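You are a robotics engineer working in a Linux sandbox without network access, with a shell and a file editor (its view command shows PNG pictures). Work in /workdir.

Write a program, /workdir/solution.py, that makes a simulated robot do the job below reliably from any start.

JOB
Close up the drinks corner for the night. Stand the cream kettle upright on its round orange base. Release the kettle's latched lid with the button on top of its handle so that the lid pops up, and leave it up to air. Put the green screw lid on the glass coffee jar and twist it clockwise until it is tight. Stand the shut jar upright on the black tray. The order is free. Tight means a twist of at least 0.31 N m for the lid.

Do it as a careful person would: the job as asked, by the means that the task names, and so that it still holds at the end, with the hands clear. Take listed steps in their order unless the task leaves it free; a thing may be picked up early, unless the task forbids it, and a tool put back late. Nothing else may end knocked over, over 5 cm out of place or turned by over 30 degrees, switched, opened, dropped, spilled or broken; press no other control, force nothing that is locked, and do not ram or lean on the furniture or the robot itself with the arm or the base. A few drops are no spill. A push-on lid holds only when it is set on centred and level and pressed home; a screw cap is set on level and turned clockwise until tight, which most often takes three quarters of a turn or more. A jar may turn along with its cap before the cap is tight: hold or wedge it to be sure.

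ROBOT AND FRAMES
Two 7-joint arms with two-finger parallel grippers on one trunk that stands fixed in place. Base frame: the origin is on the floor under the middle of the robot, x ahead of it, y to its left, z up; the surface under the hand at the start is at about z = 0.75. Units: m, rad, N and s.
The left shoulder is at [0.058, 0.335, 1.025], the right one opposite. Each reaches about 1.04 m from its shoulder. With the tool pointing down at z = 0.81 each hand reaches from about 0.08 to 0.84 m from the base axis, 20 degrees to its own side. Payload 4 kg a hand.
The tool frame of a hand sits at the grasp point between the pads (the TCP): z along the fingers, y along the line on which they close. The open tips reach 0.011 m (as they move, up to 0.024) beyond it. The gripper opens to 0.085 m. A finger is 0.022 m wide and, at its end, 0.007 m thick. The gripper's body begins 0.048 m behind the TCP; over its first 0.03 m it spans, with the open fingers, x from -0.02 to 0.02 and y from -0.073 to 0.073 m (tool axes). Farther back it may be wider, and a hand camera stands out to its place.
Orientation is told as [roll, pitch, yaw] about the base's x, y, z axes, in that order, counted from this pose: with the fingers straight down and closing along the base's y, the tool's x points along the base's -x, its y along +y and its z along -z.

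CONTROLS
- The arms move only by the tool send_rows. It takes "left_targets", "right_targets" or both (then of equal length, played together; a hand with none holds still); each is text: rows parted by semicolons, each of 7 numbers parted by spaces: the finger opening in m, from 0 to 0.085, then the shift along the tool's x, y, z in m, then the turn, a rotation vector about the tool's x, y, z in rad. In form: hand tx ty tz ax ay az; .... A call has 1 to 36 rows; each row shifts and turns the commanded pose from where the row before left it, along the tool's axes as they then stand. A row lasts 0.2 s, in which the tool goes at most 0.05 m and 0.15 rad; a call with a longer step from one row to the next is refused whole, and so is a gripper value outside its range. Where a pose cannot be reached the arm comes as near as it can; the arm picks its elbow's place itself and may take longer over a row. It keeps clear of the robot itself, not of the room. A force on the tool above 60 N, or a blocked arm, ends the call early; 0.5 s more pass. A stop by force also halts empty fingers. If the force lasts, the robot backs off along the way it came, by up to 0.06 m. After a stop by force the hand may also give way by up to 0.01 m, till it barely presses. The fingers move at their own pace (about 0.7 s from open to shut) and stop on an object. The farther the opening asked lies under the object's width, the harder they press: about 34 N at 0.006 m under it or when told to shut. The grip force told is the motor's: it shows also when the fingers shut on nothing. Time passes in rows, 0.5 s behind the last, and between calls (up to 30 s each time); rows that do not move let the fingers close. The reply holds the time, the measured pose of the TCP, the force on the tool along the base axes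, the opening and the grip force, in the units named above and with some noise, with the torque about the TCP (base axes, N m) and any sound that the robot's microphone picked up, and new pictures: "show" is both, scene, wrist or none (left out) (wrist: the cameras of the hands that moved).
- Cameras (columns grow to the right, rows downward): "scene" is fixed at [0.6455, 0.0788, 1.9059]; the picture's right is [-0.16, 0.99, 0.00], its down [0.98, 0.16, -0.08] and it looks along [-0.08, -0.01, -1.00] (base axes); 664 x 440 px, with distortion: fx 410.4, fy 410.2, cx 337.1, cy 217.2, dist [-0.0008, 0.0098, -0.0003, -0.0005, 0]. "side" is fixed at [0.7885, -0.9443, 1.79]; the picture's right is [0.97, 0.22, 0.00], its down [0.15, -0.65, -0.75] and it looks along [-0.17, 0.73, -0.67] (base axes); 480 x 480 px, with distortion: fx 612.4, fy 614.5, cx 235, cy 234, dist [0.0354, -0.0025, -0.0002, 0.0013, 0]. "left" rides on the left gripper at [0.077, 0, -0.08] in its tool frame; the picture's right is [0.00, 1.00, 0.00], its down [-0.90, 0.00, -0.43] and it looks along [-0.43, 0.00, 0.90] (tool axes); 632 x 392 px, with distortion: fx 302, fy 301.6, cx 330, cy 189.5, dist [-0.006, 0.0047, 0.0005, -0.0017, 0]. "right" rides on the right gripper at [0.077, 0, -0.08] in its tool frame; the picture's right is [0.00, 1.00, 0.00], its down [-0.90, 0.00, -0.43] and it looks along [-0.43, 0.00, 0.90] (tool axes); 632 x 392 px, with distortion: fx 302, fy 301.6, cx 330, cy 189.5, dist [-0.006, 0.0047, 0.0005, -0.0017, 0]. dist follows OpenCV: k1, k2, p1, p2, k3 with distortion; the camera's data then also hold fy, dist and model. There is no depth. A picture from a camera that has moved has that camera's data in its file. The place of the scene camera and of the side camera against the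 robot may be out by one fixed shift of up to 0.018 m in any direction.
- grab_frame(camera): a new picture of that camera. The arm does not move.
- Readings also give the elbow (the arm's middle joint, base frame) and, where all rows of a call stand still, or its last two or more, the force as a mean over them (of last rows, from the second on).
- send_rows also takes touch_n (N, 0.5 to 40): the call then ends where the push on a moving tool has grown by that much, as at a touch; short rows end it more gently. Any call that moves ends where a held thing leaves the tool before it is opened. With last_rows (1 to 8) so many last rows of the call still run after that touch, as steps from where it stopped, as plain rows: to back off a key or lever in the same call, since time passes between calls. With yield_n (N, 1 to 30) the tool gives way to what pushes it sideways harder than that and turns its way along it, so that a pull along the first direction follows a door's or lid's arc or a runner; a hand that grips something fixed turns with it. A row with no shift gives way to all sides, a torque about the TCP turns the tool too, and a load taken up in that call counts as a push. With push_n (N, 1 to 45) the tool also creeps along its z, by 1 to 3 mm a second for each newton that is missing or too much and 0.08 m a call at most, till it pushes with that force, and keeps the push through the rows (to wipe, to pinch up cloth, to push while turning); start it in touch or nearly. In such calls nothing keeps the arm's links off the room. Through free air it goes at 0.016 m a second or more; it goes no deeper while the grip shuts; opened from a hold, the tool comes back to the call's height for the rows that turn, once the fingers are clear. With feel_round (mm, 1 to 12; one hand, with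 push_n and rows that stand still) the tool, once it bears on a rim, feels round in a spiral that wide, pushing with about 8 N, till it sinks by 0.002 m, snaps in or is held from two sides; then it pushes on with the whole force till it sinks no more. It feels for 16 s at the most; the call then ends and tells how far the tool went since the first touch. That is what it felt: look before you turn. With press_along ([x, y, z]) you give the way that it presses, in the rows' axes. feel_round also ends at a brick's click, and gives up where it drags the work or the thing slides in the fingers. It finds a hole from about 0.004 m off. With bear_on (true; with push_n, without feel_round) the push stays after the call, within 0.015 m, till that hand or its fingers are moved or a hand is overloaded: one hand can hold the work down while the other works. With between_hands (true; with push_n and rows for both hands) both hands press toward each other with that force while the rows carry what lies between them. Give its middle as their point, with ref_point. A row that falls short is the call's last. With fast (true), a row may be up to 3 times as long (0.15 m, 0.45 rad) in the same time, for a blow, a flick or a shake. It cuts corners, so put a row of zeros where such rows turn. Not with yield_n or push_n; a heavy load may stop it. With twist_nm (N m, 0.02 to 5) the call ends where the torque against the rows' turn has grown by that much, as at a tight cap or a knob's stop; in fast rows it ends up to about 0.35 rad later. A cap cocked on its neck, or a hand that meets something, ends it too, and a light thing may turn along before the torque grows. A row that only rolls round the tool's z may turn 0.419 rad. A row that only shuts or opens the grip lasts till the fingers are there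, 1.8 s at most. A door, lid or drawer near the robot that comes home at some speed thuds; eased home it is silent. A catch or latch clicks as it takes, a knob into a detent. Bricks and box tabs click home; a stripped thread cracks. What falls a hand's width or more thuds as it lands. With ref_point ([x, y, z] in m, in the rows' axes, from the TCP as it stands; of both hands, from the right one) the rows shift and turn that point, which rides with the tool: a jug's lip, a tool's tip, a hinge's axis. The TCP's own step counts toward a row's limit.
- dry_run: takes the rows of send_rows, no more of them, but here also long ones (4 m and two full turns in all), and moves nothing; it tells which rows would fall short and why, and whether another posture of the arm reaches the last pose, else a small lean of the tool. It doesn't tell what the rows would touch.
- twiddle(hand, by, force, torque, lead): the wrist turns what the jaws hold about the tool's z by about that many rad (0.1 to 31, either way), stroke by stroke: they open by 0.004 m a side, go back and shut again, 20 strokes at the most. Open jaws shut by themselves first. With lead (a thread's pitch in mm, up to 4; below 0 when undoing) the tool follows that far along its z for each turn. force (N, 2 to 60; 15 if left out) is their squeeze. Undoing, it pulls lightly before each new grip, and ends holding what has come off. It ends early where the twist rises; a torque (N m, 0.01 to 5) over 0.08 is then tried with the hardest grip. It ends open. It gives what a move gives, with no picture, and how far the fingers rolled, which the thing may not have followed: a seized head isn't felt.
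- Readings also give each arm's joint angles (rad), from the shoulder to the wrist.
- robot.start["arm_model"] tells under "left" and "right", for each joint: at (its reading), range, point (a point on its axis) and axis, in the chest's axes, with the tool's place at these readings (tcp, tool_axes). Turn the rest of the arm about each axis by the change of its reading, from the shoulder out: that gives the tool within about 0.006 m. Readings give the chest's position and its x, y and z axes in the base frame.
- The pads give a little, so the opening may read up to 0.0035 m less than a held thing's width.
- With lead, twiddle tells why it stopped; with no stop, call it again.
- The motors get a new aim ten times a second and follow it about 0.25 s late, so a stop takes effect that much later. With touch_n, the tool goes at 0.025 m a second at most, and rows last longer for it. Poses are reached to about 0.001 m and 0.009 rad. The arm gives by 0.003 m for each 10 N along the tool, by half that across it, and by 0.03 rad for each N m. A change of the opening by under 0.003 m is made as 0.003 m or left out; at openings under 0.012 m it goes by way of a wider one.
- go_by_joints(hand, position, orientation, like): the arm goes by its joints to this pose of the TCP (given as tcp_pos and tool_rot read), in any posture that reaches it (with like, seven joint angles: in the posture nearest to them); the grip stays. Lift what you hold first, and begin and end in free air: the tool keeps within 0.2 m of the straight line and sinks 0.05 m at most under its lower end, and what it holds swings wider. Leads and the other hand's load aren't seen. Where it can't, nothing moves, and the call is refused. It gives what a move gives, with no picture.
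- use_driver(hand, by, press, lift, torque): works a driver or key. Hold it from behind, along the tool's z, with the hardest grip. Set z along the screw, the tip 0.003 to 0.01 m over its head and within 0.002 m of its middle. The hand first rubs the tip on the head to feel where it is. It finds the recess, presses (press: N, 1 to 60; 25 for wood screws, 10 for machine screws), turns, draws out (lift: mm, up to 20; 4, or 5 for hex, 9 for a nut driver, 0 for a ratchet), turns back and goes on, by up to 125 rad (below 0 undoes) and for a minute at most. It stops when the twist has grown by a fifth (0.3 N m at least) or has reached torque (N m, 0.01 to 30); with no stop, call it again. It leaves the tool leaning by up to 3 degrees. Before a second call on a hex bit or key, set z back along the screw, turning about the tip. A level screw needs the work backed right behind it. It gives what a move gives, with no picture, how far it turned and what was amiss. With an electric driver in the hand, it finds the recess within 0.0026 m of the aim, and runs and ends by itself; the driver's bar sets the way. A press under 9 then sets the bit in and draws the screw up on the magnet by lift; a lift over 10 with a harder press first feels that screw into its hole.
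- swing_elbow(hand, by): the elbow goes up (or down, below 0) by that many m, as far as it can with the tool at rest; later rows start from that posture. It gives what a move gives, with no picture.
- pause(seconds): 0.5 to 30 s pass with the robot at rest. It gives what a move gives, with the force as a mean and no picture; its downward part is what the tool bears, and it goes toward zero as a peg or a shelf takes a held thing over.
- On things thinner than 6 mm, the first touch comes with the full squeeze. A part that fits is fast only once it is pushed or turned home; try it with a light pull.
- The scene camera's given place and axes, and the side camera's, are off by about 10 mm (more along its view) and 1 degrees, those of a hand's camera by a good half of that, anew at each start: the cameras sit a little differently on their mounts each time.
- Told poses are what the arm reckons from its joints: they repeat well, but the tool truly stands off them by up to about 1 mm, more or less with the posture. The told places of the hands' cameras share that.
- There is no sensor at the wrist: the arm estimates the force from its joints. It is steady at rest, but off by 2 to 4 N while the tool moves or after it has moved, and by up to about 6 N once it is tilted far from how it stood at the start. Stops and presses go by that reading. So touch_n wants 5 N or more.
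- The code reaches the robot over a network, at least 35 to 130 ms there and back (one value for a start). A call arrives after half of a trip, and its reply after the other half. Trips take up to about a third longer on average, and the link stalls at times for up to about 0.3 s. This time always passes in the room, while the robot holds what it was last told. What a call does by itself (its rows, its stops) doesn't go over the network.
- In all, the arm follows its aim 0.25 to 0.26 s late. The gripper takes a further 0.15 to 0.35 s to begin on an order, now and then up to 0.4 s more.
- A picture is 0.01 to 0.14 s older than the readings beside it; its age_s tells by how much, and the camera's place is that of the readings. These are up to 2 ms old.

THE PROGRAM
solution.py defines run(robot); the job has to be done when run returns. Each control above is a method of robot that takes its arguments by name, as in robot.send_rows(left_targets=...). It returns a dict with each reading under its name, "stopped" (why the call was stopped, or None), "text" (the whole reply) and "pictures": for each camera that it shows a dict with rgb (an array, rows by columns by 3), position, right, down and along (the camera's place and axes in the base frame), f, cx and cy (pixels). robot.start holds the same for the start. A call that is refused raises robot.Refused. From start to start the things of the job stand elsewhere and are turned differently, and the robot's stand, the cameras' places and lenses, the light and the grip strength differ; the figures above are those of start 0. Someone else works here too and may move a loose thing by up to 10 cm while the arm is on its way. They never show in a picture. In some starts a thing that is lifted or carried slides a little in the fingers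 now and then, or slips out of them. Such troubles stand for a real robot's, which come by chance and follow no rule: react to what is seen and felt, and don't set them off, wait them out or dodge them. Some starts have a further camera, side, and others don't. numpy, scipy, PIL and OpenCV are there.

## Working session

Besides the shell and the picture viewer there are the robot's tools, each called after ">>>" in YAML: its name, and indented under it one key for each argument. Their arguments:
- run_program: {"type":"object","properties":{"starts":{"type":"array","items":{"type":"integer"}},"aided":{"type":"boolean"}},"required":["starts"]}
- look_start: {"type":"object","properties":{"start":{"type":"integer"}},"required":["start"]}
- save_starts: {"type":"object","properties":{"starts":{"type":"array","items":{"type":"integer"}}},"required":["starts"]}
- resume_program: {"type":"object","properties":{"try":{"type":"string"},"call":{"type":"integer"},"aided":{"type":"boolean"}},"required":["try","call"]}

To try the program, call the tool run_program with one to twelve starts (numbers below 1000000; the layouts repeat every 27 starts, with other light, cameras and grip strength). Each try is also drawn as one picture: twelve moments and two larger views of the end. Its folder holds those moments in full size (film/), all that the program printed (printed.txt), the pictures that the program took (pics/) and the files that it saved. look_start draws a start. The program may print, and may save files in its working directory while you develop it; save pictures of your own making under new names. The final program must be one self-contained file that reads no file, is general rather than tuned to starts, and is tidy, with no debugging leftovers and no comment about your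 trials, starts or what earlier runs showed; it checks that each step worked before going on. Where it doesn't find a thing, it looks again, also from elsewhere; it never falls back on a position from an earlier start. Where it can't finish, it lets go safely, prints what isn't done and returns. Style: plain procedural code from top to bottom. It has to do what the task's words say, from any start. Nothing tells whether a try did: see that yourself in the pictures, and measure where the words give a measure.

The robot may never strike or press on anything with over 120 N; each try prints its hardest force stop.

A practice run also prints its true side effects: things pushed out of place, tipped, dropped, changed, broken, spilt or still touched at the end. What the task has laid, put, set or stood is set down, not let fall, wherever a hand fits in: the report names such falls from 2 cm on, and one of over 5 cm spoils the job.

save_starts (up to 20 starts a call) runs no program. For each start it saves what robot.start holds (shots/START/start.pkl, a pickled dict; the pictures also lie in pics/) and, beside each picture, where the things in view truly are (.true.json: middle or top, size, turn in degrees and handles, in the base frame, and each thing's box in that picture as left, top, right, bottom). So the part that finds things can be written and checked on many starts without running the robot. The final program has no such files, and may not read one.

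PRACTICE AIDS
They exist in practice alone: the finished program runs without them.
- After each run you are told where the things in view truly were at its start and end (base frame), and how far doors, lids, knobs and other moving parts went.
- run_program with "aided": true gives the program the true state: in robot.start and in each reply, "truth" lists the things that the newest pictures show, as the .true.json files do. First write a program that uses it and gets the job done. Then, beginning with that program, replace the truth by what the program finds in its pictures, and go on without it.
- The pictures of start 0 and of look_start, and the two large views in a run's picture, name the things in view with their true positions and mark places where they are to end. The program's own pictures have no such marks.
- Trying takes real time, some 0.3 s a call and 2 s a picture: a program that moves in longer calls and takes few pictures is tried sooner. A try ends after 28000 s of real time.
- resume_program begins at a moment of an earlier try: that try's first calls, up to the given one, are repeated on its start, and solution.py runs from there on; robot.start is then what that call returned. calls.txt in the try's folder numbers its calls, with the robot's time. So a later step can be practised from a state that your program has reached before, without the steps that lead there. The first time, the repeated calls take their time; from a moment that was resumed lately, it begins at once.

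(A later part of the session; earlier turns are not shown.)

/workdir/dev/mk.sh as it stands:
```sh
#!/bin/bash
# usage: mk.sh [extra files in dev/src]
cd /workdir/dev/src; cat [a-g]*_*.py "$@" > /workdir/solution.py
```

```bash
cd /workdir; cat dev/src/e_jar.py dev/src/g_run.py dev/src/z_log.py
```

```text
# ---------------------------------------------------------------- the jar

STROKE = np.radians(95)
LID_GRIP = 0.002                    # the TCP over the top of the held lid


def jar_grip(jar, heading):
    return shifted((jar[:3] + 0.055 * UP, aim(heading, 73)), back=0.006)


def jar_load(grip_pose, jar):
    return SimpleNamespace(weight=2.5, radius=JAR_RADIUS + 0.005, middle=grip_pose[1].T @ (jar[:3] + 0.055 * UP - grip_pose[0]))


def jar_approach(jar, heading):
    grip_pose = jar_grip(jar, heading)
    before = grip_pose[0] - 0.075 * along(heading), grip_pose[1]
    return [shifted(before, rise=0.09), shifted(before, rise=0.045), before, grip_pose]


def strokes(jar, heading):
    """Poses of the left hand on the lid, narrow side to the right hand, through one clockwise stroke."""
    return [(jar[:3] + (SHUT_HEIGHT + LID_GRIP) * UP, aim(heading + a)) for a in np.linspace(STROKE, -STROKE, 7) / 2]


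def tray_ways(jar, heading, tray):
    """Choices (penalty, poses) for carrying the held jar over the rim to the tray's floor and letting go."""
    lifted = jar[:3] + (TRAY_RIM + 0.016) * UP
    choices = []
    for off in (0, 0.06, -0.06):
        spot = tray[:3] + off * along(tray[3])
        for final in (heading, *np.radians([60, 85, 110])):
            down = jar_grip(spot + TRAY_FLOOR * UP, final)
            for detour in (0.0, 0.1):
                poses = through(jar_grip(lifted, heading), jar_grip(lifted - detour * along(heading), heading),
                                jar_grip(np.r_[spot[:2], lifted[2]], final))
                choices.append((0.3 * abs(final - heading) + 8 * abs(off) + 3 * detour, poses + [down, shifted(down, 0.06)]))
    return choices


def lid_approach(lid, **conditions):
    top = lid[:3] + (LID_HEIGHT + LID_GRIP) * UP
    choices = [(0.2 * abs(heading - 1.5), [(top + rise * UP, aim(heading)) for rise in (0.15, 0.11, 0.07, 0.0)])
               for heading in np.radians(np.arange(-60, 151, 30))]
    return easiest("left", choices, opening=0.075, **conditions)


def jar_plan(jar, screwing):
    """The side from which the right hand takes the jar, and routes there that leave the left hand room
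    to turn the lid and, if possible, to fetch it afterwards, and that lead on to the tray."""
    rated = []
    for heading in np.radians(np.arange(-20, 131, 15)):
        left = routes("left", strokes(jar, heading), 0.065, past=["jar"], other=REST["right"])
        for strain, way in left[:9:4] if screwing else [(0, [REST["left"]])]:
            if right := routes("right", jar_approach(jar, heading), past=["jar"], other=way[::3]):
                strain += right[0][0] + 0.2 * abs(heading - bearing("right", jar))
                strain += screwing and not lid_approach(job.places["lid"], other=right[0][1][-1])
                rated.append((strain, heading, way[::3], right))
    rated.sort(key=lambda choice: choice[0])
    for _, heading, left, right in rated:
        for _, onward in sorted(tray_ways(jar, heading, job.places["tray"]), key=lambda choice: choice[0]):
            whole = routes("right", jar_approach(jar, heading) + onward, past=["jar"], other=REST["left"])
            if found := [route for route in whole if clearance("right", route[1][3], OPEN, None, ["jar"], left) > 0]:
                return heading, found
    if not rated or not screwing:
        raise Setback("the jar stands where the hands can't work on it")
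    return rated[0][1], rated[0][3]


def take_jar(screwing):
    """Close the right hand round the jar, watched by the left camera; return the hand's heading."""
    if screwing and not job.capped:
        locate("lid")
    jar = locate("jar")
    heading, found = jar_plan(jar, screwing)
    poses = jar_approach(jar, heading)
    if screwing and not job.capped and not lid_approach(job.places["lid"], other=nearest_first("right", found)[0][3]):
        pick_lid()
    rest("left")
    grip("right", OPEN)
    way = travel("right", poses[0], found)
    go_on("right", way[1:3], poses[1:3])
    if apart(locate("jar", heading), jar) > 0.015:
        raise Setback("the jar is no longer where it was")
    reach("right", jar_grip(job.places["jar"], heading), step=0.01, touch_n=15)
    grip("right", 0.0)
    hold("right", "jar")
    check_grip("right")
    return heading


def pick_lid():
    poses = lid_approach(locate("lid"))
    if poses is None:
        raise Setback("the lid lies out of reach")
    grip("left", 0.075)
    approach("left", poses, opening=0.075)
    reach("left", poses[2])
    confirm("lid")
    reach("left", poses[3], step=0.01, touch_n=15)
    grip("left", 0.0)
    hold("left", "lid")
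    sunk("left")
    reach("left", poses[0])
    check_grip("left")


def set_lid_on(start):
    """Lower the lid over the jar's neck; where it lands on the rim, feel round till it drops on."""
    def is_on():
        return pose_of("left")[0][2] - sunk("left") < start[0][2] + 0.009

    for offset in [np.zeros(3)] + [0.005 * along(a) for a in np.arange(5) * 0.8 * np.pi]:
        sunk("left")
        slid = job.holds["left"].slid
        on = start[0] + offset - slid * (np.abs(slid) > 0.002), start[1]
        reach("left", shifted(on, rise=0.033))
        slide("left", shifted(on, rise=-0.012), step=0.004, touch_n=7)
        if not is_on():
            send("left", np.zeros((3, 6)), push_n=8, feel_round=5)
            job.aimed["left"] = pose_of("left")
        if is_on():
            job.holds["left"], job.capped, job.turned = None, True, 0.0
            return
        reach("left", shifted(job.aimed["left"], rise=0.011))
    raise Setback("the lid did not go over the neck")


def twist_on_lid():
    """The clockwise torque on the lid: the mean of what the turning hand and the holding hand feel."""
    return (job.now["left_moment"][2] - job.now["right_moment"][2]) / 2


def screw_tight(heading):
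    """Turn stroke by stroke, the last of the way in short steps that never turn back; return the twist reached."""
    axis = np.r_[job.aimed["left"][0][:2], job.places["jar"][2] + SHUT_HEIGHT + LID_GRIP]
    end = aim(heading - STROKE / 2)
    for _ in range(12):
        idle, twists = twist_on_lid(), []
        slide("left", (job.aimed["left"][0], end), turn=0.06, push_n=6, twist_nm=0.25)
        while True:
            twists.append(twist_on_lid() - idle)
            left_over = turn_of(job.aimed["left"][1] @ end.T)[2]
            if twists[-1] >= TIGHT or (len(twists) >= 6 and min(twists[-6:]) > 0.35):
                return max(twists)
            if left_over < (0.04 if twists[-1] < 0.2 else -0.35):
                break
            reach("left", (job.aimed["left"][0], spin(-0.045 * UP) @ job.aimed["left"][1]), turn=0.023)
        check_grip("right")
        grip("left", 0.064)
        reach("left", (axis, aim(heading + STROKE / 2)), turn=0.14)
        if not WIDTHS["lid"][0] < grip("left", 0.0) < WIDTHS["lid"][1]:
            raise Setback("the fingers did not close on the lid")
    raise Setback("the lid turns without getting tight")


def close_jar():
    heading = take_jar(screwing=True)
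    if job.capped:
        grip("left", 0.07)
    elif not job.holds["left"]:
        pick_lid()
    poses = strokes(job.places["jar"], heading)
    approach("left", [shifted(poses[0], rise=0.06), shifted(poses[0], rise=0.03), *poses], opening=0.065, past=["jar"])
    if job.capped:
        reach("left", poses[0], step=0.01, touch_n=15)
        grip("left", 0.0)
    else:
        set_lid_on(poses[0])
    twist = screw_tight(heading)
    grip("left", 0.075)
    withdraw("left", 0.09)
    print(f"The lid is screwed on with {twist:.2f} N m.")


def jar_to_tray():
    if not job.holds["right"]:
        take_jar(screwing=False)
    jar, grip_pose = job.places["jar"], job.aimed["right"]
    heading = np.arctan2(grip_pose[1][1, 2], grip_pose[1][0, 2])
    tray = locate("tray")
    rest("left")
    conditions = dict(opening=2 * JAR_RADIUS, load=jar_load(grip_pose, jar), past=["jar"])
    poses = easiest("right", tray_ways(jar, heading, tray), **conditions)
    if poses is None:
        raise Setback("the right arm finds no way to the tray")
    sunk("right")
    reach("right", poses[0], step=0.01)
    carry("right", poses[:-2], poses[-2:], **conditions)
    touched = slide("right", shifted(poses[-2], rise=sunk("right") - 0.015), step=0.004, touch_n=7)
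    if not touched or borne("right")[2] - sunk("right") > TABLE + TRAY_FLOOR + 0.008:
        raise Setback("the jar did not come down on the tray's floor")
    job.places["jar"], job.holds["right"] = np.r_[borne("right")[:2], TABLE + TRAY_FLOOR, 0], None
    grip("right", OPEN)
    withdraw("right", 0.06)
    rest("right")
    jar, tray = locate("jar"), locate("tray")
    if (np.abs((jar - tray)[:3] @ spin(tray[3] * UP))[:2] > TRAY_HALF - JAR_RADIUS).any():
        raise Setback("the jar stands beside the tray")
    print("The jar stands on the tray.")


# ---------------------------------------------------------------- the job

def set_up(robot):
    job.robot, job.now, job.random = robot, robot.start, np.random.default_rng(0)
    job.arms = {hand: model_arm(robot.start, hand) for hand in OTHER}
    job.aimed = {hand: pose_of(hand) for hand in OTHER}
    job.opening, job.holds = dict.fromkeys(OTHER, OPEN), dict.fromkeys(OTHER)
    job.places, job.mount, job.surveys = {}, np.zeros(6), 0
    job.capped, job.lid_room, job.base_home = False, False, None


def put_back(hand):
    """Take the held thing back the way it came, and set it down."""
    held = job.holds[hand]
    rise = max(0.0, sunk(hand))
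    if held.trail:
        slide(hand, shifted(job.aimed[hand], rise=max(0.0, held.trail[-1][1][0][2] + rise - job.aimed[hand][0][2])), step=0.01)
        for q, pose in held.trail[::-1]:
            by_joints(hand, q, shifted(pose, rise=rise))
    if job.aimed[hand][0][2] > held.pose[0][2] + 0.005:
        reach(hand, shifted(held.pose, rise=sunk(hand) + 0.012), step=0.01)
        lower(hand, 0.04)


def let_go(hand):
    if job.holds[hand]:
        with suppress(Setback, job.robot.Refused):
            put_back(hand)
    job.holds[hand] = None
    grip(hand, min(OPEN, job.now[hand + "_grip_width"] + (0.02 if hand == "right" else 0.012)))
    if job.aimed[hand][0][2] < TABLE + 0.19:
        withdraw(hand)


def clear_hands():
    """Set down what the hands hold and bring them into free air."""
    if job.holds["left"] and job.holds["left"].name == "lid":
        slide("left", shifted(job.aimed["left"], rise=max(0.0, TABLE + 0.2 - job.aimed["left"][0][2])))
    else:
        let_go("left")
    let_go("right")
    with suppress(Setback):
        rest("right")
    if job.holds["left"]:
        let_go("left")


def attempt(step):
    """Do a step, afresh after each setback; tell whether it got done."""
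    for _ in range(5):
        try:
            step()
            return True
        except (Setback, job.robot.Refused) as trouble:
            print(f"Setback: {trouble}.")
            clear_hands()
    return False


def run(robot):
    set_up(robot)
    attempt(lambda: rest("right"))
    if not attempt(take_stock):
        print("Not done: the whole job.")
        return
    attempt(calibrate)
    shut = attempt(close_jar)
    done = {"screwing the lid tight on the jar": shut,
            "standing the shut jar on the tray": shut and attempt(jar_to_tray),
            "standing the kettle on its base": attempt(kettle_to_base),
            "popping the kettle's lid": attempt(pop_lid)}
    attempt(lambda: rest("left"))
    for what, is_done in done.items():
        if not is_done:
            print(f"Not done: {what}.")

# ---- practice: logging only
import pickle,sys,traceback
LOG=[]; TRUTH={}
def note(*a): print(*a,end=' ')
def mm(v): return str(np.round(np.array(v)*1000).astype(int).tolist()).replace(' ','')
class Tap:
    def __init__(s,r): s.r=r
    def __getattr__(s,n): return getattr(s.r,n)
    def grab_frame(s,camera):
        r=s.r.grab_frame(camera=camera)
        for t in r.get('truth',[]): TRUTH[t['name']]=t
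        f=sys._getframe(2); f=f.f_back if f.f_code.co_name=='<listcomp>' else f
        pic=dict(r['pictures'][camera]); pic['rgb']=cv2.imencode('.png',pic['rgb'])[1]
        LOG.append(dict(tag=(f.f_code.co_name+' '+f.f_locals.get('name','')).strip(),cam=camera,pic=pic,truth=r.get('truth',[]),mount=job.mount,places=dict(job.places),now={k:v for k,v in job.now.items() if k not in ('pictures','truth','arm_model')}))
        return r
    def go_by_joints(s,**k):
        try: return s.r.go_by_joints(**k)
        except s.r.Refused as e: note('REF',k['hand'][0],np.round(k['like'],1)); raise
_Setback=Setback
def wrapped(name,after):
    f=globals()[name]
    def g(*a,**k):
        r=f(*a,**k); after(r,*a); return r
    globals()[name]=g
wrapped('mount_error',lambda r,v,l: note('cal%d/%.1f'%(len(v),r[1])))
wrapped('survey',lambda r: note('sv%d'%len(r)))
wrapped('twist_on_lid',lambda r: TW.append('%.2f/%.2f'%(job.now['left_moment'][2],-job.now['right_moment'][2]))); TW=[]
wrapped('screw_tight',lambda r,h: note('tw',len(TW),','.join(TW[-3:]),'F%.0f'%job.now['right_grasp_force']))
LAST={}
def _sunk(r,hand):
    h=job.holds[hand]
    if np.abs(h.slid-LAST.get(id(h),0)).max()>0.003: note('slid',h.name,mm(h.slid)); LAST[id(h)]=h.slid
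wrapped('sunk',_sunk)
for _n in ('turn_kettle','pull_base','put_back','sweep_base'): wrapped(_n,lambda r,*a,n=_n: note(n))
wrapped('lower',lambda r,h,most: note('low%d'%round(1000*(borne(h)[2]+job.holds[h].slid[2]-TABLE))) if most>0.01 and job.holds[h] else None)
_send=send
def send(hand,rows,**g):
    t=job.now['clock']; r=_send(hand,rows,**g)
    if 'feel_round' in g: note('feel%d'%(job.now['clock']-t))
    return r
_locate=locate
def locate(name,heading=None):
    g=job.places[name]; n=len(LOG); p=_locate(name,heading)
    if apart(p,g)>0.015 or len(LOG)-n>1: note('MOVED',name,mm((p-g)[:2]),len(LOG)-n,'t%d'%job.now['clock'])
    return p
_clear=clear_hands
def clear_hands():
    print('  at t%d pic%d'%(job.now['clock'],len(LOG)),[f.name for f in traceback.extract_tb(sys.exc_info()[2])][1:],job.now.get('stopped')); job.robot.grab_frame(camera='scene'); _clear()
_run=run
def run(robot):
    try: _run(Tap(robot))
    finally: pickle.dump(LOG,open('log.pkl','wb'))
```

```bash
cd /workdir; cat dev/src/f_kettle.py; cat dev/sh.py
```

```text
# ---------------------------------------------------------------- the kettle

# The fingers take the handle's upright bar from the side, one through the loop. The hand is rolled so that
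# the inner finger bears high on the bar and the outer one low: that lever keeps the full kettle level.
HANDLE_TILT, HANDLE_ROLL = 68, np.radians(36)
HANDLE_WIDTH = (BAR_THICK + PAD_WIDTH * np.sin(HANDLE_ROLL)) / np.cos(HANDLE_ROLL)
CARRY = TABLE + BASE_HEIGHT + PLUG_HEIGHT + 0.018
PULL_LIMIT = 0.04                   # how far the base may be drawn toward the robot


def on_tips(spot, R):
    """The pose in which the lowest corner of the shut fingers is at a spot."""
    return spot - R @ [-PAD_WIDTH / 2, 0, 0.0245], R


def handle_grip(kettle, side):
    R = aim(kettle[3] + side * np.pi / 2, HANDLE_TILT) @ spin(side * HANDLE_ROLL * UP)
    return shifted((kettle[:3] + BAR * along(kettle[3]) + 0.087 * UP, R), back=0.007)


def handle_approach(kettle, side):
    grip_pose = handle_grip(kettle, side)
    return [shifted(grip_pose, 0.07, 0.09), shifted(grip_pose, 0.07, 0.045), shifted(grip_pose, 0.07), grip_pose]


def kettle_conditions(side):
    p, R = handle_grip(np.zeros(4), side)
    load = SimpleNamespace(weight=KETTLE_WEIGHT, radius=KETTLE_RADIUS, middle=R.T @ (0.06 * UP - p))
    return dict(opening=HANDLE_WIDTH, load=load, past=["kettle"])


def carry_poses(kettle, goal, side):
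    """Lift, turn on the spot, go in a bow that keeps the handle from the things beside it, and lower."""
    begin = wrap(kettle[3] + side * np.pi / 2) - side * np.pi / 2
    places = [np.r_[kettle[:2], CARRY, a] for a in np.linspace(begin, goal[3], int(abs(goal[3] - begin) / 0.2) + 2)]
    way = goal[:2] - kettle[:2]
    bow = np.array([0.3 * way[0], min(way[1], 0.1)])
    for t in np.linspace(0, 1, int(np.linalg.norm(way) / 0.045) + 2)[1:]:
        places.append(np.r_[kettle[:2] + 2 * t * (1 - t) * bow + t * t * way, CARRY, goal[3]])
    return [handle_grip(place, side) for place in places + [goal]]


def seat_choices(base, side, most):
    """The least pull on the base that lets the shoulder bear the kettle there, and the places it then has."""
    for pull in np.arange(0, most + 0.001, 0.01):
        spot = base[:3] - pull * along(bearing("left", base)) + BASE_HEIGHT * UP
        headings = bearing("left", base) + np.radians(np.arange(-20, 21, 8) + (40 if side < 0 else -4))
        goals = [np.r_[spot, heading - side * np.pi / 2] for heading in headings]
        rated = [(found[0][0], i) for i, goal in enumerate(goals)
                 if (found := routes("left", [handle_grip(goal, side)], **kettle_conditions(side)))]
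        if rated:
            return pull, [goals[i] for _, i in sorted(rated)]
    return None, []


def carry_plan(kettle, seats):
    """The easiest (strain, side, pull, goal) for carrying the kettle from a place; None if there is none."""
    plans = []
    for side, (pull, goals) in seats.items():
        if goals and routes("left", handle_approach(kettle, side), **kettle_conditions(side)):
            for goal in goals[:3]:
                poses = handle_approach(kettle, side) + carry_poses(kettle, goal, side)
                if found := routes("left", poses, **kettle_conditions(side)):
                    plans.append((found[0][0] + 60 * pull, side, pull, goal))
                    break
    return min(plans, key=lambda plan: plan[0], default=None)


def turn_kettle(kettle, seats):
    """Pinch the handle from behind and slide the kettle round on the table to where it can be lifted."""
    def pinch(place, tilt, roll):
        return place[:3] + BAR * along(place[3]) + (0.122 - 0.0005 * tilt) * UP, aim(place[3] + np.pi, tilt) @ spin(roll * UP)

    moves = [(pull, np.radians(angle)) for pull in (0, 0.06, 0.12, 0.18) for angle in range(-120, 121, 20)]
    for pull, angle in sorted(moves, key=lambda move: 10 * move[0] + abs(move[1]))[1:]:
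        goal = kettle + np.r_[-pull * along(bearing("left", kettle)), angle]
        plan = carry_plan(goal, seats)
        if not plan or plan[0] - 60 * plan[2] > 1.5:
            continue
        places = [kettle + t * (goal - kettle) for t in np.linspace(0, 1, int(max(pull / 0.03, abs(angle) / 0.15)) + 2)]
        choices = [(0.01 * abs(tilt - 30), [shifted(pinch(kettle, tilt, roll), 0.07, rise) for rise in (0.04, 0)]
                    + [pinch(place, tilt, roll) for place in places])
                   for tilt, roll in ((45, 0), (25, 0), (0, 0), (0, np.pi), (-20, np.pi))]
        if poses := easiest("left", choices, opening=0.05, past=["kettle"]):
            break
    else:
        raise Setback("the kettle stands where it can't be taken")
    grip("left", 0.05)
    approach("left", poses, opening=0.05, past=["kettle"])
    confirm("kettle")
    reach("left", poses[1])
    reach("left", poses[2], step=0.01, touch_n=15)
    if grip("left", 0.0) < 0.012:
        raise Setback("the fingers missed the handle")
    for pose in poses[3:]:
        reach("left", pose, step=0.008, turn=0.04)
    job.places["kettle"] = goal
    grip("left", 0.05)
    withdraw("left")


def pull_base(base, pull):
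    """Draw the base a little toward the shoulder by its centre plug."""
    toward = -pull * along(bearing("left", base))

    def pinch(place, R):
        return place[:3] + (BASE_HEIGHT + 0.0015) * UP - R @ [-PAD_WIDTH / 2, 0, 0.0232], R

    choices = []
    for tilt in (38, 45, 55):
        for off in (0.0, -0.25, 0.25, -0.5, 0.5):
            p, R = pinch(base, aim(bearing("left", base) + off, tilt))
            choices.append((0.5 * abs(off) + 0.02 * abs(tilt - 45), [(p + rise * UP, R) for rise in (0.16, 0.11, 0.06, 0.0)] + [(p + toward, R)]))
    poses = easiest("left", choices, opening=0.055)
    if poses is None:
        raise Setback("the base lies out of reach")
    grip("left", 0.055)
    go_on("left", approach("left", poses, opening=0.055)[1:3], poses[1:3])
    confirm("base")
    p, R = poses[3]
    reach("left", (p + 0.015 * UP, R))
    slide("left", (p, R), step=0.004, touch_n=8)
    if grip("left", 0.0) > 0.01:
        reach("left", (job.aimed["left"][0] + toward, R), step=0.004)
        job.places["base"] = base + np.r_[toward, 0]
    grip("left", 0.055)
    reach("left", shifted(job.aimed["left"], rise=0.17))


def cord_on(base):
    """The innermost point of a grey cord that the picture from above shows on the base's top; None if that is bare."""
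    points, colours = rings(base[:3] + (BASE_HEIGHT + 0.003) * UP, np.arange(0.028, KETTLE_RADIUS, 0.002))
    colours = colours - np.median(colours, (0, 1))
    covered = (colours[..., 0] < -0.2) & (colours @ [1, 0, -1] < -0.4)
    if covered.sum() < 15:
        return None
    return points[covered][:5].mean(0)


def sweep_base(base, cord):
    """Push the cord outward off the base with the shut fingertips, held as steep as the arm's reach allows."""
    outward = unit((cord - base[:3]) * [1, 1, 0])
    begin, end = (base[:3] + radius * outward + BASE_HEIGHT * UP for radius in (apart(cord, base) - 0.013, BASE_RADIUS + 0.012))
    choices = []
    for tilt in (10, 18, 26, 34, 42):
        for off in (0.0, -0.5, 0.5):
            R = aim(bearing("left", base) + off, tilt)
            choices.append((0.04 * tilt + 0.3 * abs(off), [on_tips(spot, R) for spot in (begin + 0.14 * UP, begin + 0.07 * UP, begin, end)]))
    poses = easiest("left", choices, opening=0.0)
    if poses is None:
        raise Setback("the cord on the base is out of reach")
    grip("left", 0.0)
    go_on("left", approach("left", poses, opening=0.0)[1:2], poses[1:2])
    confirm("base")
    reach("left", shifted(poses[2], rise=0.007))
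    lower("left", 0.018, lag=0.0015)
    rise = pose_of("left")[0][2] - poses[2][0][2] + 0.0015
    reach("left", shifted(poses[2], rise=rise))
    slide("left", shifted(poses[3], rise=rise), step=0.004, touch_n=15)
    reach("left", shifted(job.aimed["left"], rise=0.17))


def take_kettle(kettle, side, onward):
    """Close the left hand on the handle and lift the kettle to the first of the onward poses."""
    poses = handle_approach(kettle, side)
    grip("left", OPEN)
    way = approach("left", poses + onward, **kettle_conditions(side))
    confirm("kettle")
    go_on("left", way[1:3], poses[1:3])
    grip("left", HANDLE_WIDTH + 0.009)
    reach("left", shifted(poses[3], 0.045), step=0.01)
    reach("left", poses[3], step=0.005, touch_n=12)
    grip("left", HANDLE_WIDTH - 0.0025)
    hold("left", "kettle")
    sunk("left")
    idle = job.now["left_wrist_force"][2]
    reach("left", onward[0], step=0.005)
    if idle - job.now["left_wrist_force"][2] < KETTLE_WEIGHT / 3:
        raise Setback("the kettle did not come up with the hand")


def seat_kettle(seat):
    """Lower the kettle over the base's plug; where it lands on the plug, try round about."""
    offsets = [np.zeros(3)] + [r * along(a + r * 50) for r, n in ((0.006, 6), (0.011, 10)) for a in np.arange(n) * 2 * np.pi / n]
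    for offset in offsets:
        reach("left", shifted((seat[0] + offset, seat[1]), rise=sunk("left") + PLUG_HEIGHT + 0.008), step=0.005)
        if not lower("left", 0.036):
            break
        height = pose_of("left")[0][2] - sunk("left") - seat[0][2]
        if abs(height) < 0.005:
            lower("left", 0.006, lag=0.005)
            return
        reach("left", shifted(job.aimed["left"], rise=0.011), step=0.005)
        if not 0 < height < PLUG_HEIGHT + 0.005:
            break
    raise Setback("the kettle did not sink onto its base")


def kettle_to_base():
    for turn in range(7):
        kettle = locate("kettle")
        base = job.places["base"] if kettle[2] > TABLE else locate("base")
        if turn < 3 and kettle[2] == TABLE and (cord := cord_on(base)) is not None:
            sweep_base(base, cord)
            continue
        job.base_home = base if job.base_home is None else job.base_home
        job.arms["left"].room = max(job.arms["left"].room, base[1] + BASE_RADIUS + 0.005)
        seats = {side: seat_choices(base, side, PULL_LIMIT - apart(base, job.base_home)) for side in (1, -1)}
        plan = carry_plan(kettle, seats)
        if plan is None:
            turn_kettle(kettle, seats)
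        elif plan[2] > 0:
            pull_base(base, min(plan[2] + 0.005, PULL_LIMIT - apart(base, job.base_home)))
        else:
            break
    else:
        raise Setback("the arm can't carry the kettle as far as its base")
    _, side, _, goal = plan
    poses = carry_poses(kettle, goal, side)
    take_kettle(kettle, side, poses)
    carry("left", poses[:-1], poses[-1:], **kettle_conditions(side))
    seat_kettle(poses[-1])
    job.holds["left"], job.places["kettle"] = None, goal
    grip("left", HANDLE_WIDTH + 0.009)
    withdraw("left")
    if apart(locate("kettle"), base) > 0.012:
        raise Setback("the kettle stands askew on its base")
    print("The kettle stands on its base.")


def lid_is_up(kettle):
    """Whether the picture from above shows a dark inner wall and bluish water within the kettle's rim."""
    water, wall, rim = rings(kettle[:3] + 0.144 * UP, (0.03, 0.041, 0.0485))[1]
    return np.median((rim - wall)[:, 0]) + np.median((water - rim) @ [-1, 0, 1]) > 0.22


def press_button(kettle):
    """Press the button from beside the handle, clear of the lid's swing, and back off."""
    button, choices = kettle[:3] + BUTTON * along(kettle[3]) + BUTTON_HEIGHT * UP, []
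    for side in (1, -1):
        for off in (0.0, 0.35):
            for tilt in (35, 45, 55, 65):
                pose = on_tips(button, aim(kettle[3] + side * (np.pi / 2 + off), tilt))
                choices.append((0.02 * abs(tilt - 45) + off, [shifted(pose, 0.05, 0.04), shifted(pose, rise=0.015), pose]))
    poses = easiest("left", choices, opening=0.0, past=["kettle"])
    if poses is None:
        raise Setback("the lid's button is out of reach")
    grip("left", 0.0)
    approach("left", poses, opening=0.0, past=["kettle"])
    confirm("kettle")
    reach("left", shifted(poses[2], rise=0.008), step=0.015)
    slide("left", shifted(poses[2], rise=-0.01), step=0.002, touch_n=8)
    away = poses[2][0] + 0.03 * UP + 0.02 * along(kettle[3]), poses[2][1]
    slide("left", away, step=0.01)
    slide("left", shifted(away, 0.1, 0.03))


def pop_lid():
    if not lid_is_up(kettle := locate("kettle")):
        press_button(kettle)
    job.lid_room = True
    if not lid_is_up(locate("kettle")):
        raise Setback("the kettle's lid stayed down")
    print("The kettle's lid is up.")


import sys; sys.path.insert(0,'/workdir/dev')
from lg import *
import os,glob
if os.path.exists('/workdir/tmp/v.png'): os.remove('/workdir/tmp/v.png')
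ims=[];lab=[]
for a in sys.argv[1:]:
    r,ix=a.split(':'); r=os.path.basename(sorted(glob.glob(f'/workdir/runs/*{r}'))[-1]); L=load(r)
    if ix=='?': print(' '.join(f"{i}:{e['tag'].replace(' ','_')}" for i,e in enumerate(L) if i==0 or e['tag']!=L[i-1]['tag'])); continue
    for i in map(int,ix.split(',')): ims.append(np.uint8(255*(L[i]['pic']['rgb']/255)**0.7)); lab.append(f"{r[9:]} {i} {L[i]['tag']}")
if ims: n=len(ims); sheet(ims,2 if n<5 else 3 if n<10 else 4,1 if n<3 else 0.8 if n<5 else 0.66 if n<10 else 0.5,labels=lab)
```

```bash
cd /workdir; dev/mk.sh z_log.py; python -c "import ast;ast.parse(open('solution.py').read())"; python -m pyflakes solution.py 2>/dev/null | head
```

```text
(no output)
```

>>> run_program:
  starts: [80,61,63]

```text
start 80: the program ran to its end; ended at 443 s after 252 calls; force stops 0; side effects: none; picture: runs/027_start80/film.png
truly, at the start (base frame, m): electric kettle middle [0.652, 0.145, 0.824], turned 85.0 degrees; kettle base top [0.918, 0.216, 0.766], turned 50.0 degrees; kettle lid middle [0.651, 0.129, 0.896], turned to 0.0 degrees (shut 0.0, open 80.0); coffee jar middle [0.336, -0.01, 0.804], turned -163.0 degrees; tea tray top [0.471, -0.23, 0.755], turned 91.0 degrees; kettle lid button middle [0.657, 0.201, 0.898], slid to -0.0 (shut 0.0, open 0.003); lid middle [0.47, 0.2, 0.763], turned -90.0 degrees; desk light switch rocker middle [0.18, 0.484, 1.143], turned to 7.0 degrees (shut -7.0, open 7.0); leather tray middle [0.471, -0.23, 0.761], turned 91.0 degrees; kettle switch middle [0.658, 0.207, 0.765], turned to -0.0 degrees (shut 0.0, open 14.0)
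truly, at the end (base frame, m): electric kettle middle [0.911, 0.232, 0.84], turned 111.0 degrees; kettle base top [0.918, 0.216, 0.766], turned 49.0 degrees; kettle lid middle [0.899, 0.263, 0.973], turned to 80.0 degrees (shut 0.0, open 80.0); coffee jar middle [0.472, -0.233, 0.809], turned -175.0 degrees; tea tray top [0.471, -0.23, 0.755], turned 91.0 degrees; lid middle [0.472, -0.233, 0.853], turned 62.0 degrees; teaspoon middle [0.632, -0.678, 0.757], turned -2.0 degrees; cleaning cloth middle [0.745, -0.511, 0.755], its own corners [[0.597, -0.462, 0.751], [0.733, -0.645, 0.751], [0.876, -0.57, 0.754], [0.744, -0.392, 0.773]], 66% lying open; tea bag middle [0.597, -0.76, 0.76]; kettle lid button middle [0.891, 0.284, 0.914], slid to -0.0 (shut 0.0, open 0.003); leather tray middle [0.471, -0.23, 0.761], turned 91.0 degrees; bamboo dish middle [0.66, -0.758, 0.757], turned -89.0 degrees; mobile phone middle [0.663, 0.329, 0.755], turned -84.0 degrees
truly, parts that move: kettle lid turns from 0 (shut) to 80 (open) degrees: 0 at the start, 0 to 80 on the way, 80 at the end; kettle lid button slides from 0 (shut) to 3 (open) mm: -0 at the start, -0 to 3 on the way, -0 at the end; desk light switch rocker turns from -7 (shut) to 7 (open) degrees: 7 at the start, 7 to 7 on the way, 7 at the end; kettle switch turns from 0 (shut) to 14 (open) degrees: -0 at the start, -0 to -0 on the way, 0 at the end; earbud case lid turns from 0 (shut) to 100 (open) degrees: -0 at the start, -0 to -0 on the way, -0 at the end; top desk drawer slides from 0 (shut) to 360 (open) mm: 0 at the start, 0 to 0 on the way, 0 at the end; middle desk drawer slides from 0 (shut) to 360 (open) mm: 0 at the start, 0 to 0 on the way, 0 at the end
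sv6 cal7/0.5 REF l [ 0.3  0.2  0.1  1.5 -1.3 -0.2 -1.2] REF l [ 0.3  0.4 -0.4  1.6 -2.  -0.7 -1.1] REF l [ 0.6  0.4 -0.1  1.6 -2.  -0.6 -1.2] REF l [ 0.6  0.4  0.1  1.6 -2.  -0.6 -1.1] REF l [ 0.3  0.5 -0.2  1.7 -1.9 -0.6 -1.3] slid lid [-2,0,11] tw 16 0.63/0.63,0.57/0.61,0.55/0.63 F29 The lid is screwed on with 0.54 N m.
MOVED tray [-4,45] 2 t247 The jar stands on the tray.
sweep_base turn_kettle low16 slid kettle [0,0,-4] The kettle stands on its base.
The kettle's lid is up.

start 61: the program ran to its end; ended at 381 s after 233 calls; force stops 0; side effects: none; picture: runs/027_start61/film.png
truly, at the start (base frame, m): electric kettle middle [0.632, 0.165, 0.824], turned 173.0 degrees; kettle base top [0.862, 0.405, 0.766], turned -90.0 degrees; kettle lid middle [0.648, 0.163, 0.896], turned to 0.0 degrees (shut 0.0, open 80.0); coffee jar middle [0.341, 0.309, 0.804], turned -46.0 degrees; tea tray top [0.343, -0.15, 0.755], turned -89.0 degrees; kettle lid button middle [0.576, 0.172, 0.898], slid to -0.0 (shut 0.0, open 0.003); leather tray middle [0.343, -0.15, 0.761], turned -89.0 degrees; desk light switch rocker middle [0.13, 0.484, 1.143], turned to 7.0 degrees (shut -7.0, open 7.0); lid middle [0.42, 0.2, 0.763], turned -90.0 degrees; mobile phone middle [0.613, 0.329, 0.755], turned -84.0 degrees; kettle switch middle [0.57, 0.173, 0.765], turned to -0.0 degrees (shut 0.0, open 14.0); earbud case lid middle [0.732, 0.396, 0.77], turned to -0.0 degrees (shut 0.0, open 100.0); earbud case middle [0.732, 0.396, 0.757], turned -66.0 degrees
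truly, at the end (base frame, m): electric kettle middle [0.847, 0.413, 0.84], turned 155.0 degrees; kettle base top [0.862, 0.405, 0.766], turned -90.0 degrees; kettle lid middle [0.818, 0.426, 0.973], turned to 80.0 degrees (shut 0.0, open 80.0); coffee jar middle [0.343, -0.15, 0.809], turned 8.0 degrees; tea tray top [0.343, -0.15, 0.755], turned -89.0 degrees; teaspoon middle [0.582, -0.678, 0.757], turned -2.0 degrees; cleaning cloth middle [0.695, -0.511, 0.755], its own corners [[0.547, -0.462, 0.751], [0.683, -0.645, 0.751], [0.826, -0.57, 0.754], [0.694, -0.392, 0.773]], 66% lying open; tea bag middle [0.547, -0.76, 0.76]; tea bag middle [0.61, -0.758, 0.76]; bamboo dish middle [0.61, -0.758, 0.757], turned -89.0 degrees; mobile phone middle [0.613, 0.329, 0.755], turned -84.0 degrees; kettle lid button middle [0.796, 0.436, 0.914], slid to -0.0 (shut 0.0, open 0.003)
truly, parts that move: kettle lid turns from 0 (shut) to 80 (open) degrees: 0 at the start, 0 to 80 on the way, 80 at the end; kettle lid button slides from 0 (shut) to 3 (open) mm: -0 at the start, -0 to 3 on the way, -0 at the end; desk light switch rocker turns from -7 (shut) to 7 (open) degrees: 7 at the start, 7 to 7 on the way, 7 at the end; kettle switch turns from 0 (shut) to 14 (open) degrees: -0 at the start, -0 to -0 on the way, 0 at the end; earbud case lid turns from 0 (shut) to 100 (open) degrees: -0 at the start, -0 to -0 on the way, -0 at the end
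sv6 cal7/1.1 tw 30 0.47/0.15,0.40/0.19,0.52/0.20 F36 The lid is screwed on with 0.55 N m.
slid jar [3,6,-3] slid jar [1,1,0] slid jar [0,7,-2] slid jar [0,0,0] The jar stands on the tray.
low16 The kettle stands on its base.
The kettle's lid is up.

start 63: the program ran to its end; ended at 418 s after 240 calls; force stops 0; side effects: none; picture: runs/027_start63/film.png
truly, at the start (base frame, m): electric kettle middle [0.678, 0.141, 0.824], turned 81.0 degrees; kettle base top [0.934, 0.216, 0.766], turned -31.0 degrees; kettle lid middle [0.675, 0.125, 0.896], turned to 0.0 degrees (shut 0.0, open 80.0); coffee jar middle [0.4, 0.107, 0.804], turned 12.0 degrees; tea tray top [0.443, -0.202, 0.755], turned -175.0 degrees; desk light switch rocker middle [0.18, 0.485, 1.143], turned to 7.0 degrees (shut -7.0, open 7.0); lid middle [0.47, 0.2, 0.763], turned -90.0 degrees; kettle lid button middle [0.687, 0.197, 0.898], slid to -0.0 (shut 0.0, open 0.003); leather tray middle [0.443, -0.202, 0.761], turned -175.0 degrees; kettle switch middle [0.688, 0.202, 0.765], turned to -0.0 degrees (shut 0.0, open 14.0); mobile phone middle [0.663, 0.329, 0.755], turned -84.0 degrees
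truly, at the end (base frame, m): electric kettle middle [0.929, 0.233, 0.84], turned 117.0 degrees; kettle base top [0.934, 0.216, 0.766], turned -32.0 degrees; kettle lid middle [0.914, 0.262, 0.973], turned to 80.0 degrees (shut 0.0, open 80.0); coffee jar middle [0.443, -0.204, 0.809], turned 12.0 degrees; tea tray top [0.443, -0.202, 0.755], turned -175.0 degrees; lid middle [0.443, -0.204, 0.854], turned 66.0 degrees; teaspoon middle [0.632, -0.678, 0.757], turned -2.0 degrees; cleaning cloth middle [0.745, -0.511, 0.755], its own corners [[0.597, -0.462, 0.751], [0.733, -0.645, 0.751], [0.876, -0.57, 0.754], [0.744, -0.392, 0.773]], 66% lying open; tea bag middle [0.597, -0.76, 0.76]; bamboo dish middle [0.66, -0.758, 0.757], turned -89.0 degrees; mobile phone middle [0.663, 0.329, 0.755], turned -84.0 degrees; kettle lid button middle [0.903, 0.282, 0.914], slid to -0.0 (shut 0.0, open 0.003)
truly, parts that move: kettle lid turns from 0 (shut) to 80 (open) degrees: 0 at the start, 0 to 80 on the way, 80 at the end; desk light switch rocker turns from -7 (shut) to 7 (open) degrees: 7 at the start, 7 to 7 on the way, 7 at the end; kettle lid button slides from 0 (shut) to 3 (open) mm: -0 at the start, -0 to 3 on the way, -0 at the end; kettle switch turns from 0 (shut) to 14 (open) degrees: -0 at the start, -0 to -0 on the way, 0 at the end; earbud case lid turns from 0 (shut) to 100 (open) degrees: -0 at the start, -0 to -0 on the way, -0 at the end
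sv6 cal7/0.7 feel18 tw 38 0.44/0.13,0.55/0.43,0.60/0.47 F41 The lid is screwed on with 0.62 N m.
The jar stands on the tray.
slid kettle [0,0,-5] low30 low21 slid kettle [0,0,-9] The kettle stands on its base.
The kettle's lid is up.
```

View /workdir/runs/027_start80/film.png

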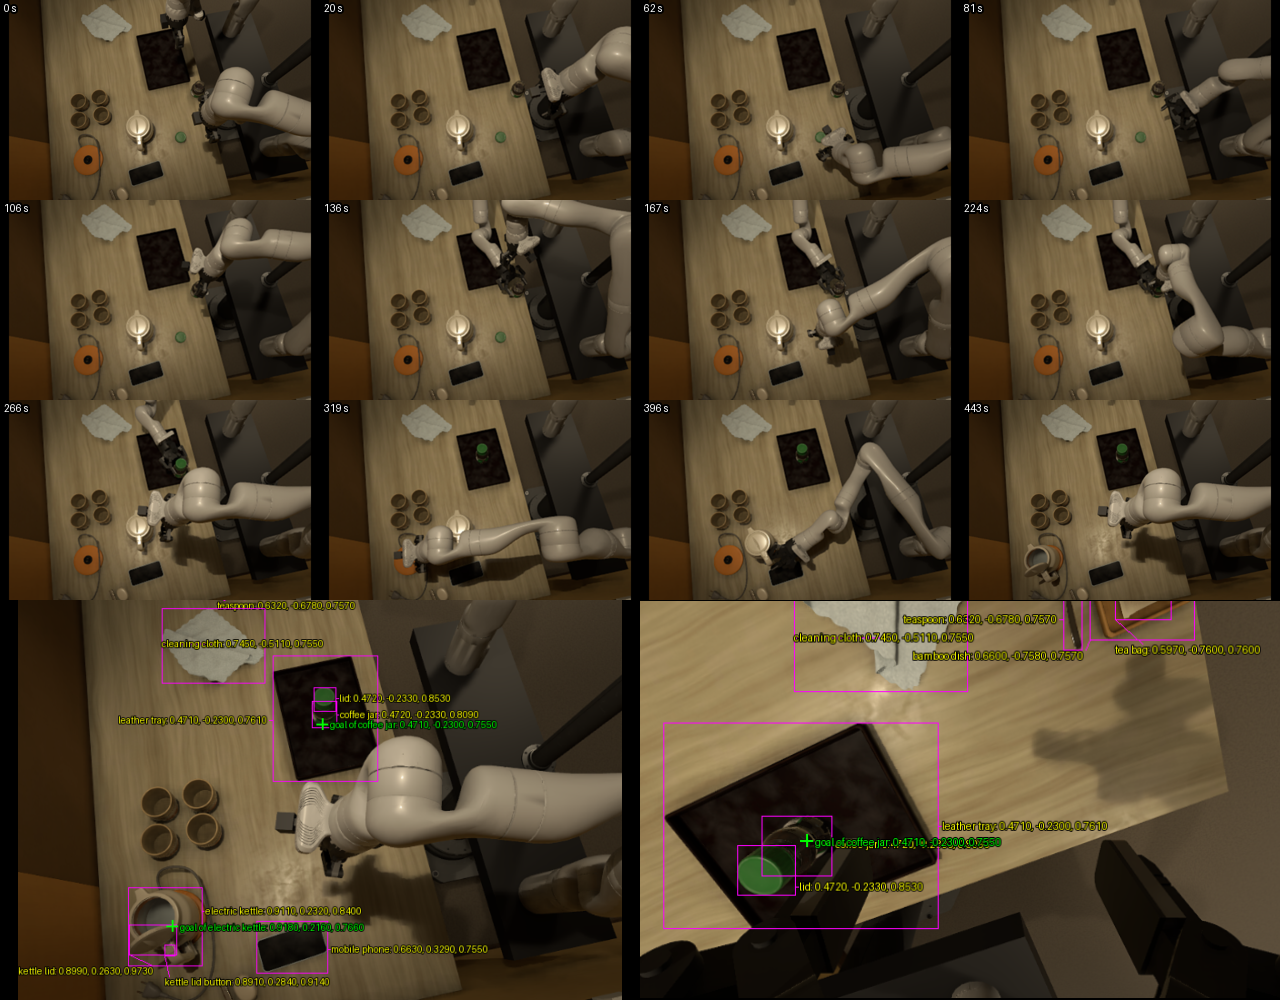

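```bash
cd /workdir; ls runs | tail -20; ls runs/027_start80; python dev/sh.py start80:? ; python dev/sh.py start61:?
```

```text
022_start12
022_start2
022_start3
023_start11
023_start14
023_start20
023_start24
023_start26
023_start4
023_start5
023_start8
024_start24
025_start5
026_start27
026_start28
026_start41
026_start53
027_start61
027_start63
027_start80
calls.txt
film
film.png
log.pkl
pics
printed.txt
solution.py
0:survey 6:locate_jar 7:locate_lid 8:calibrate 15:locate_lid 16:locate_jar 18:locate_lid 19:confirm_lid 20:follow_lid 24:locate_tray 26:follow_lid 36:locate_jar 37:locate_tray 38:locate_kettle 39:locate_base 40:confirm_base 41:locate_kettle 42:locate_base 43:confirm_kettle 44:locate_kettle 45:locate_base 46:confirm_kettle 47:follow_handle 64:locate_kettle 66:confirm_kettle 67:locate_kettle
0:survey 6:locate_jar 7:locate_lid 8:calibrate 15:locate_lid 16:locate_jar 18:locate_lid 19:confirm_lid 20:follow_lid 24:locate_tray 25:follow_lid 40:locate_jar 41:locate_tray 42:locate_kettle 43:locate_base 44:confirm_kettle 45:follow_handle 59:locate_kettle 61:confirm_kettle 62:locate_kettle
```

```bash
cd /workdir; python dev/sh.py start80:39,42,64,67
```

```text
(no output)
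```

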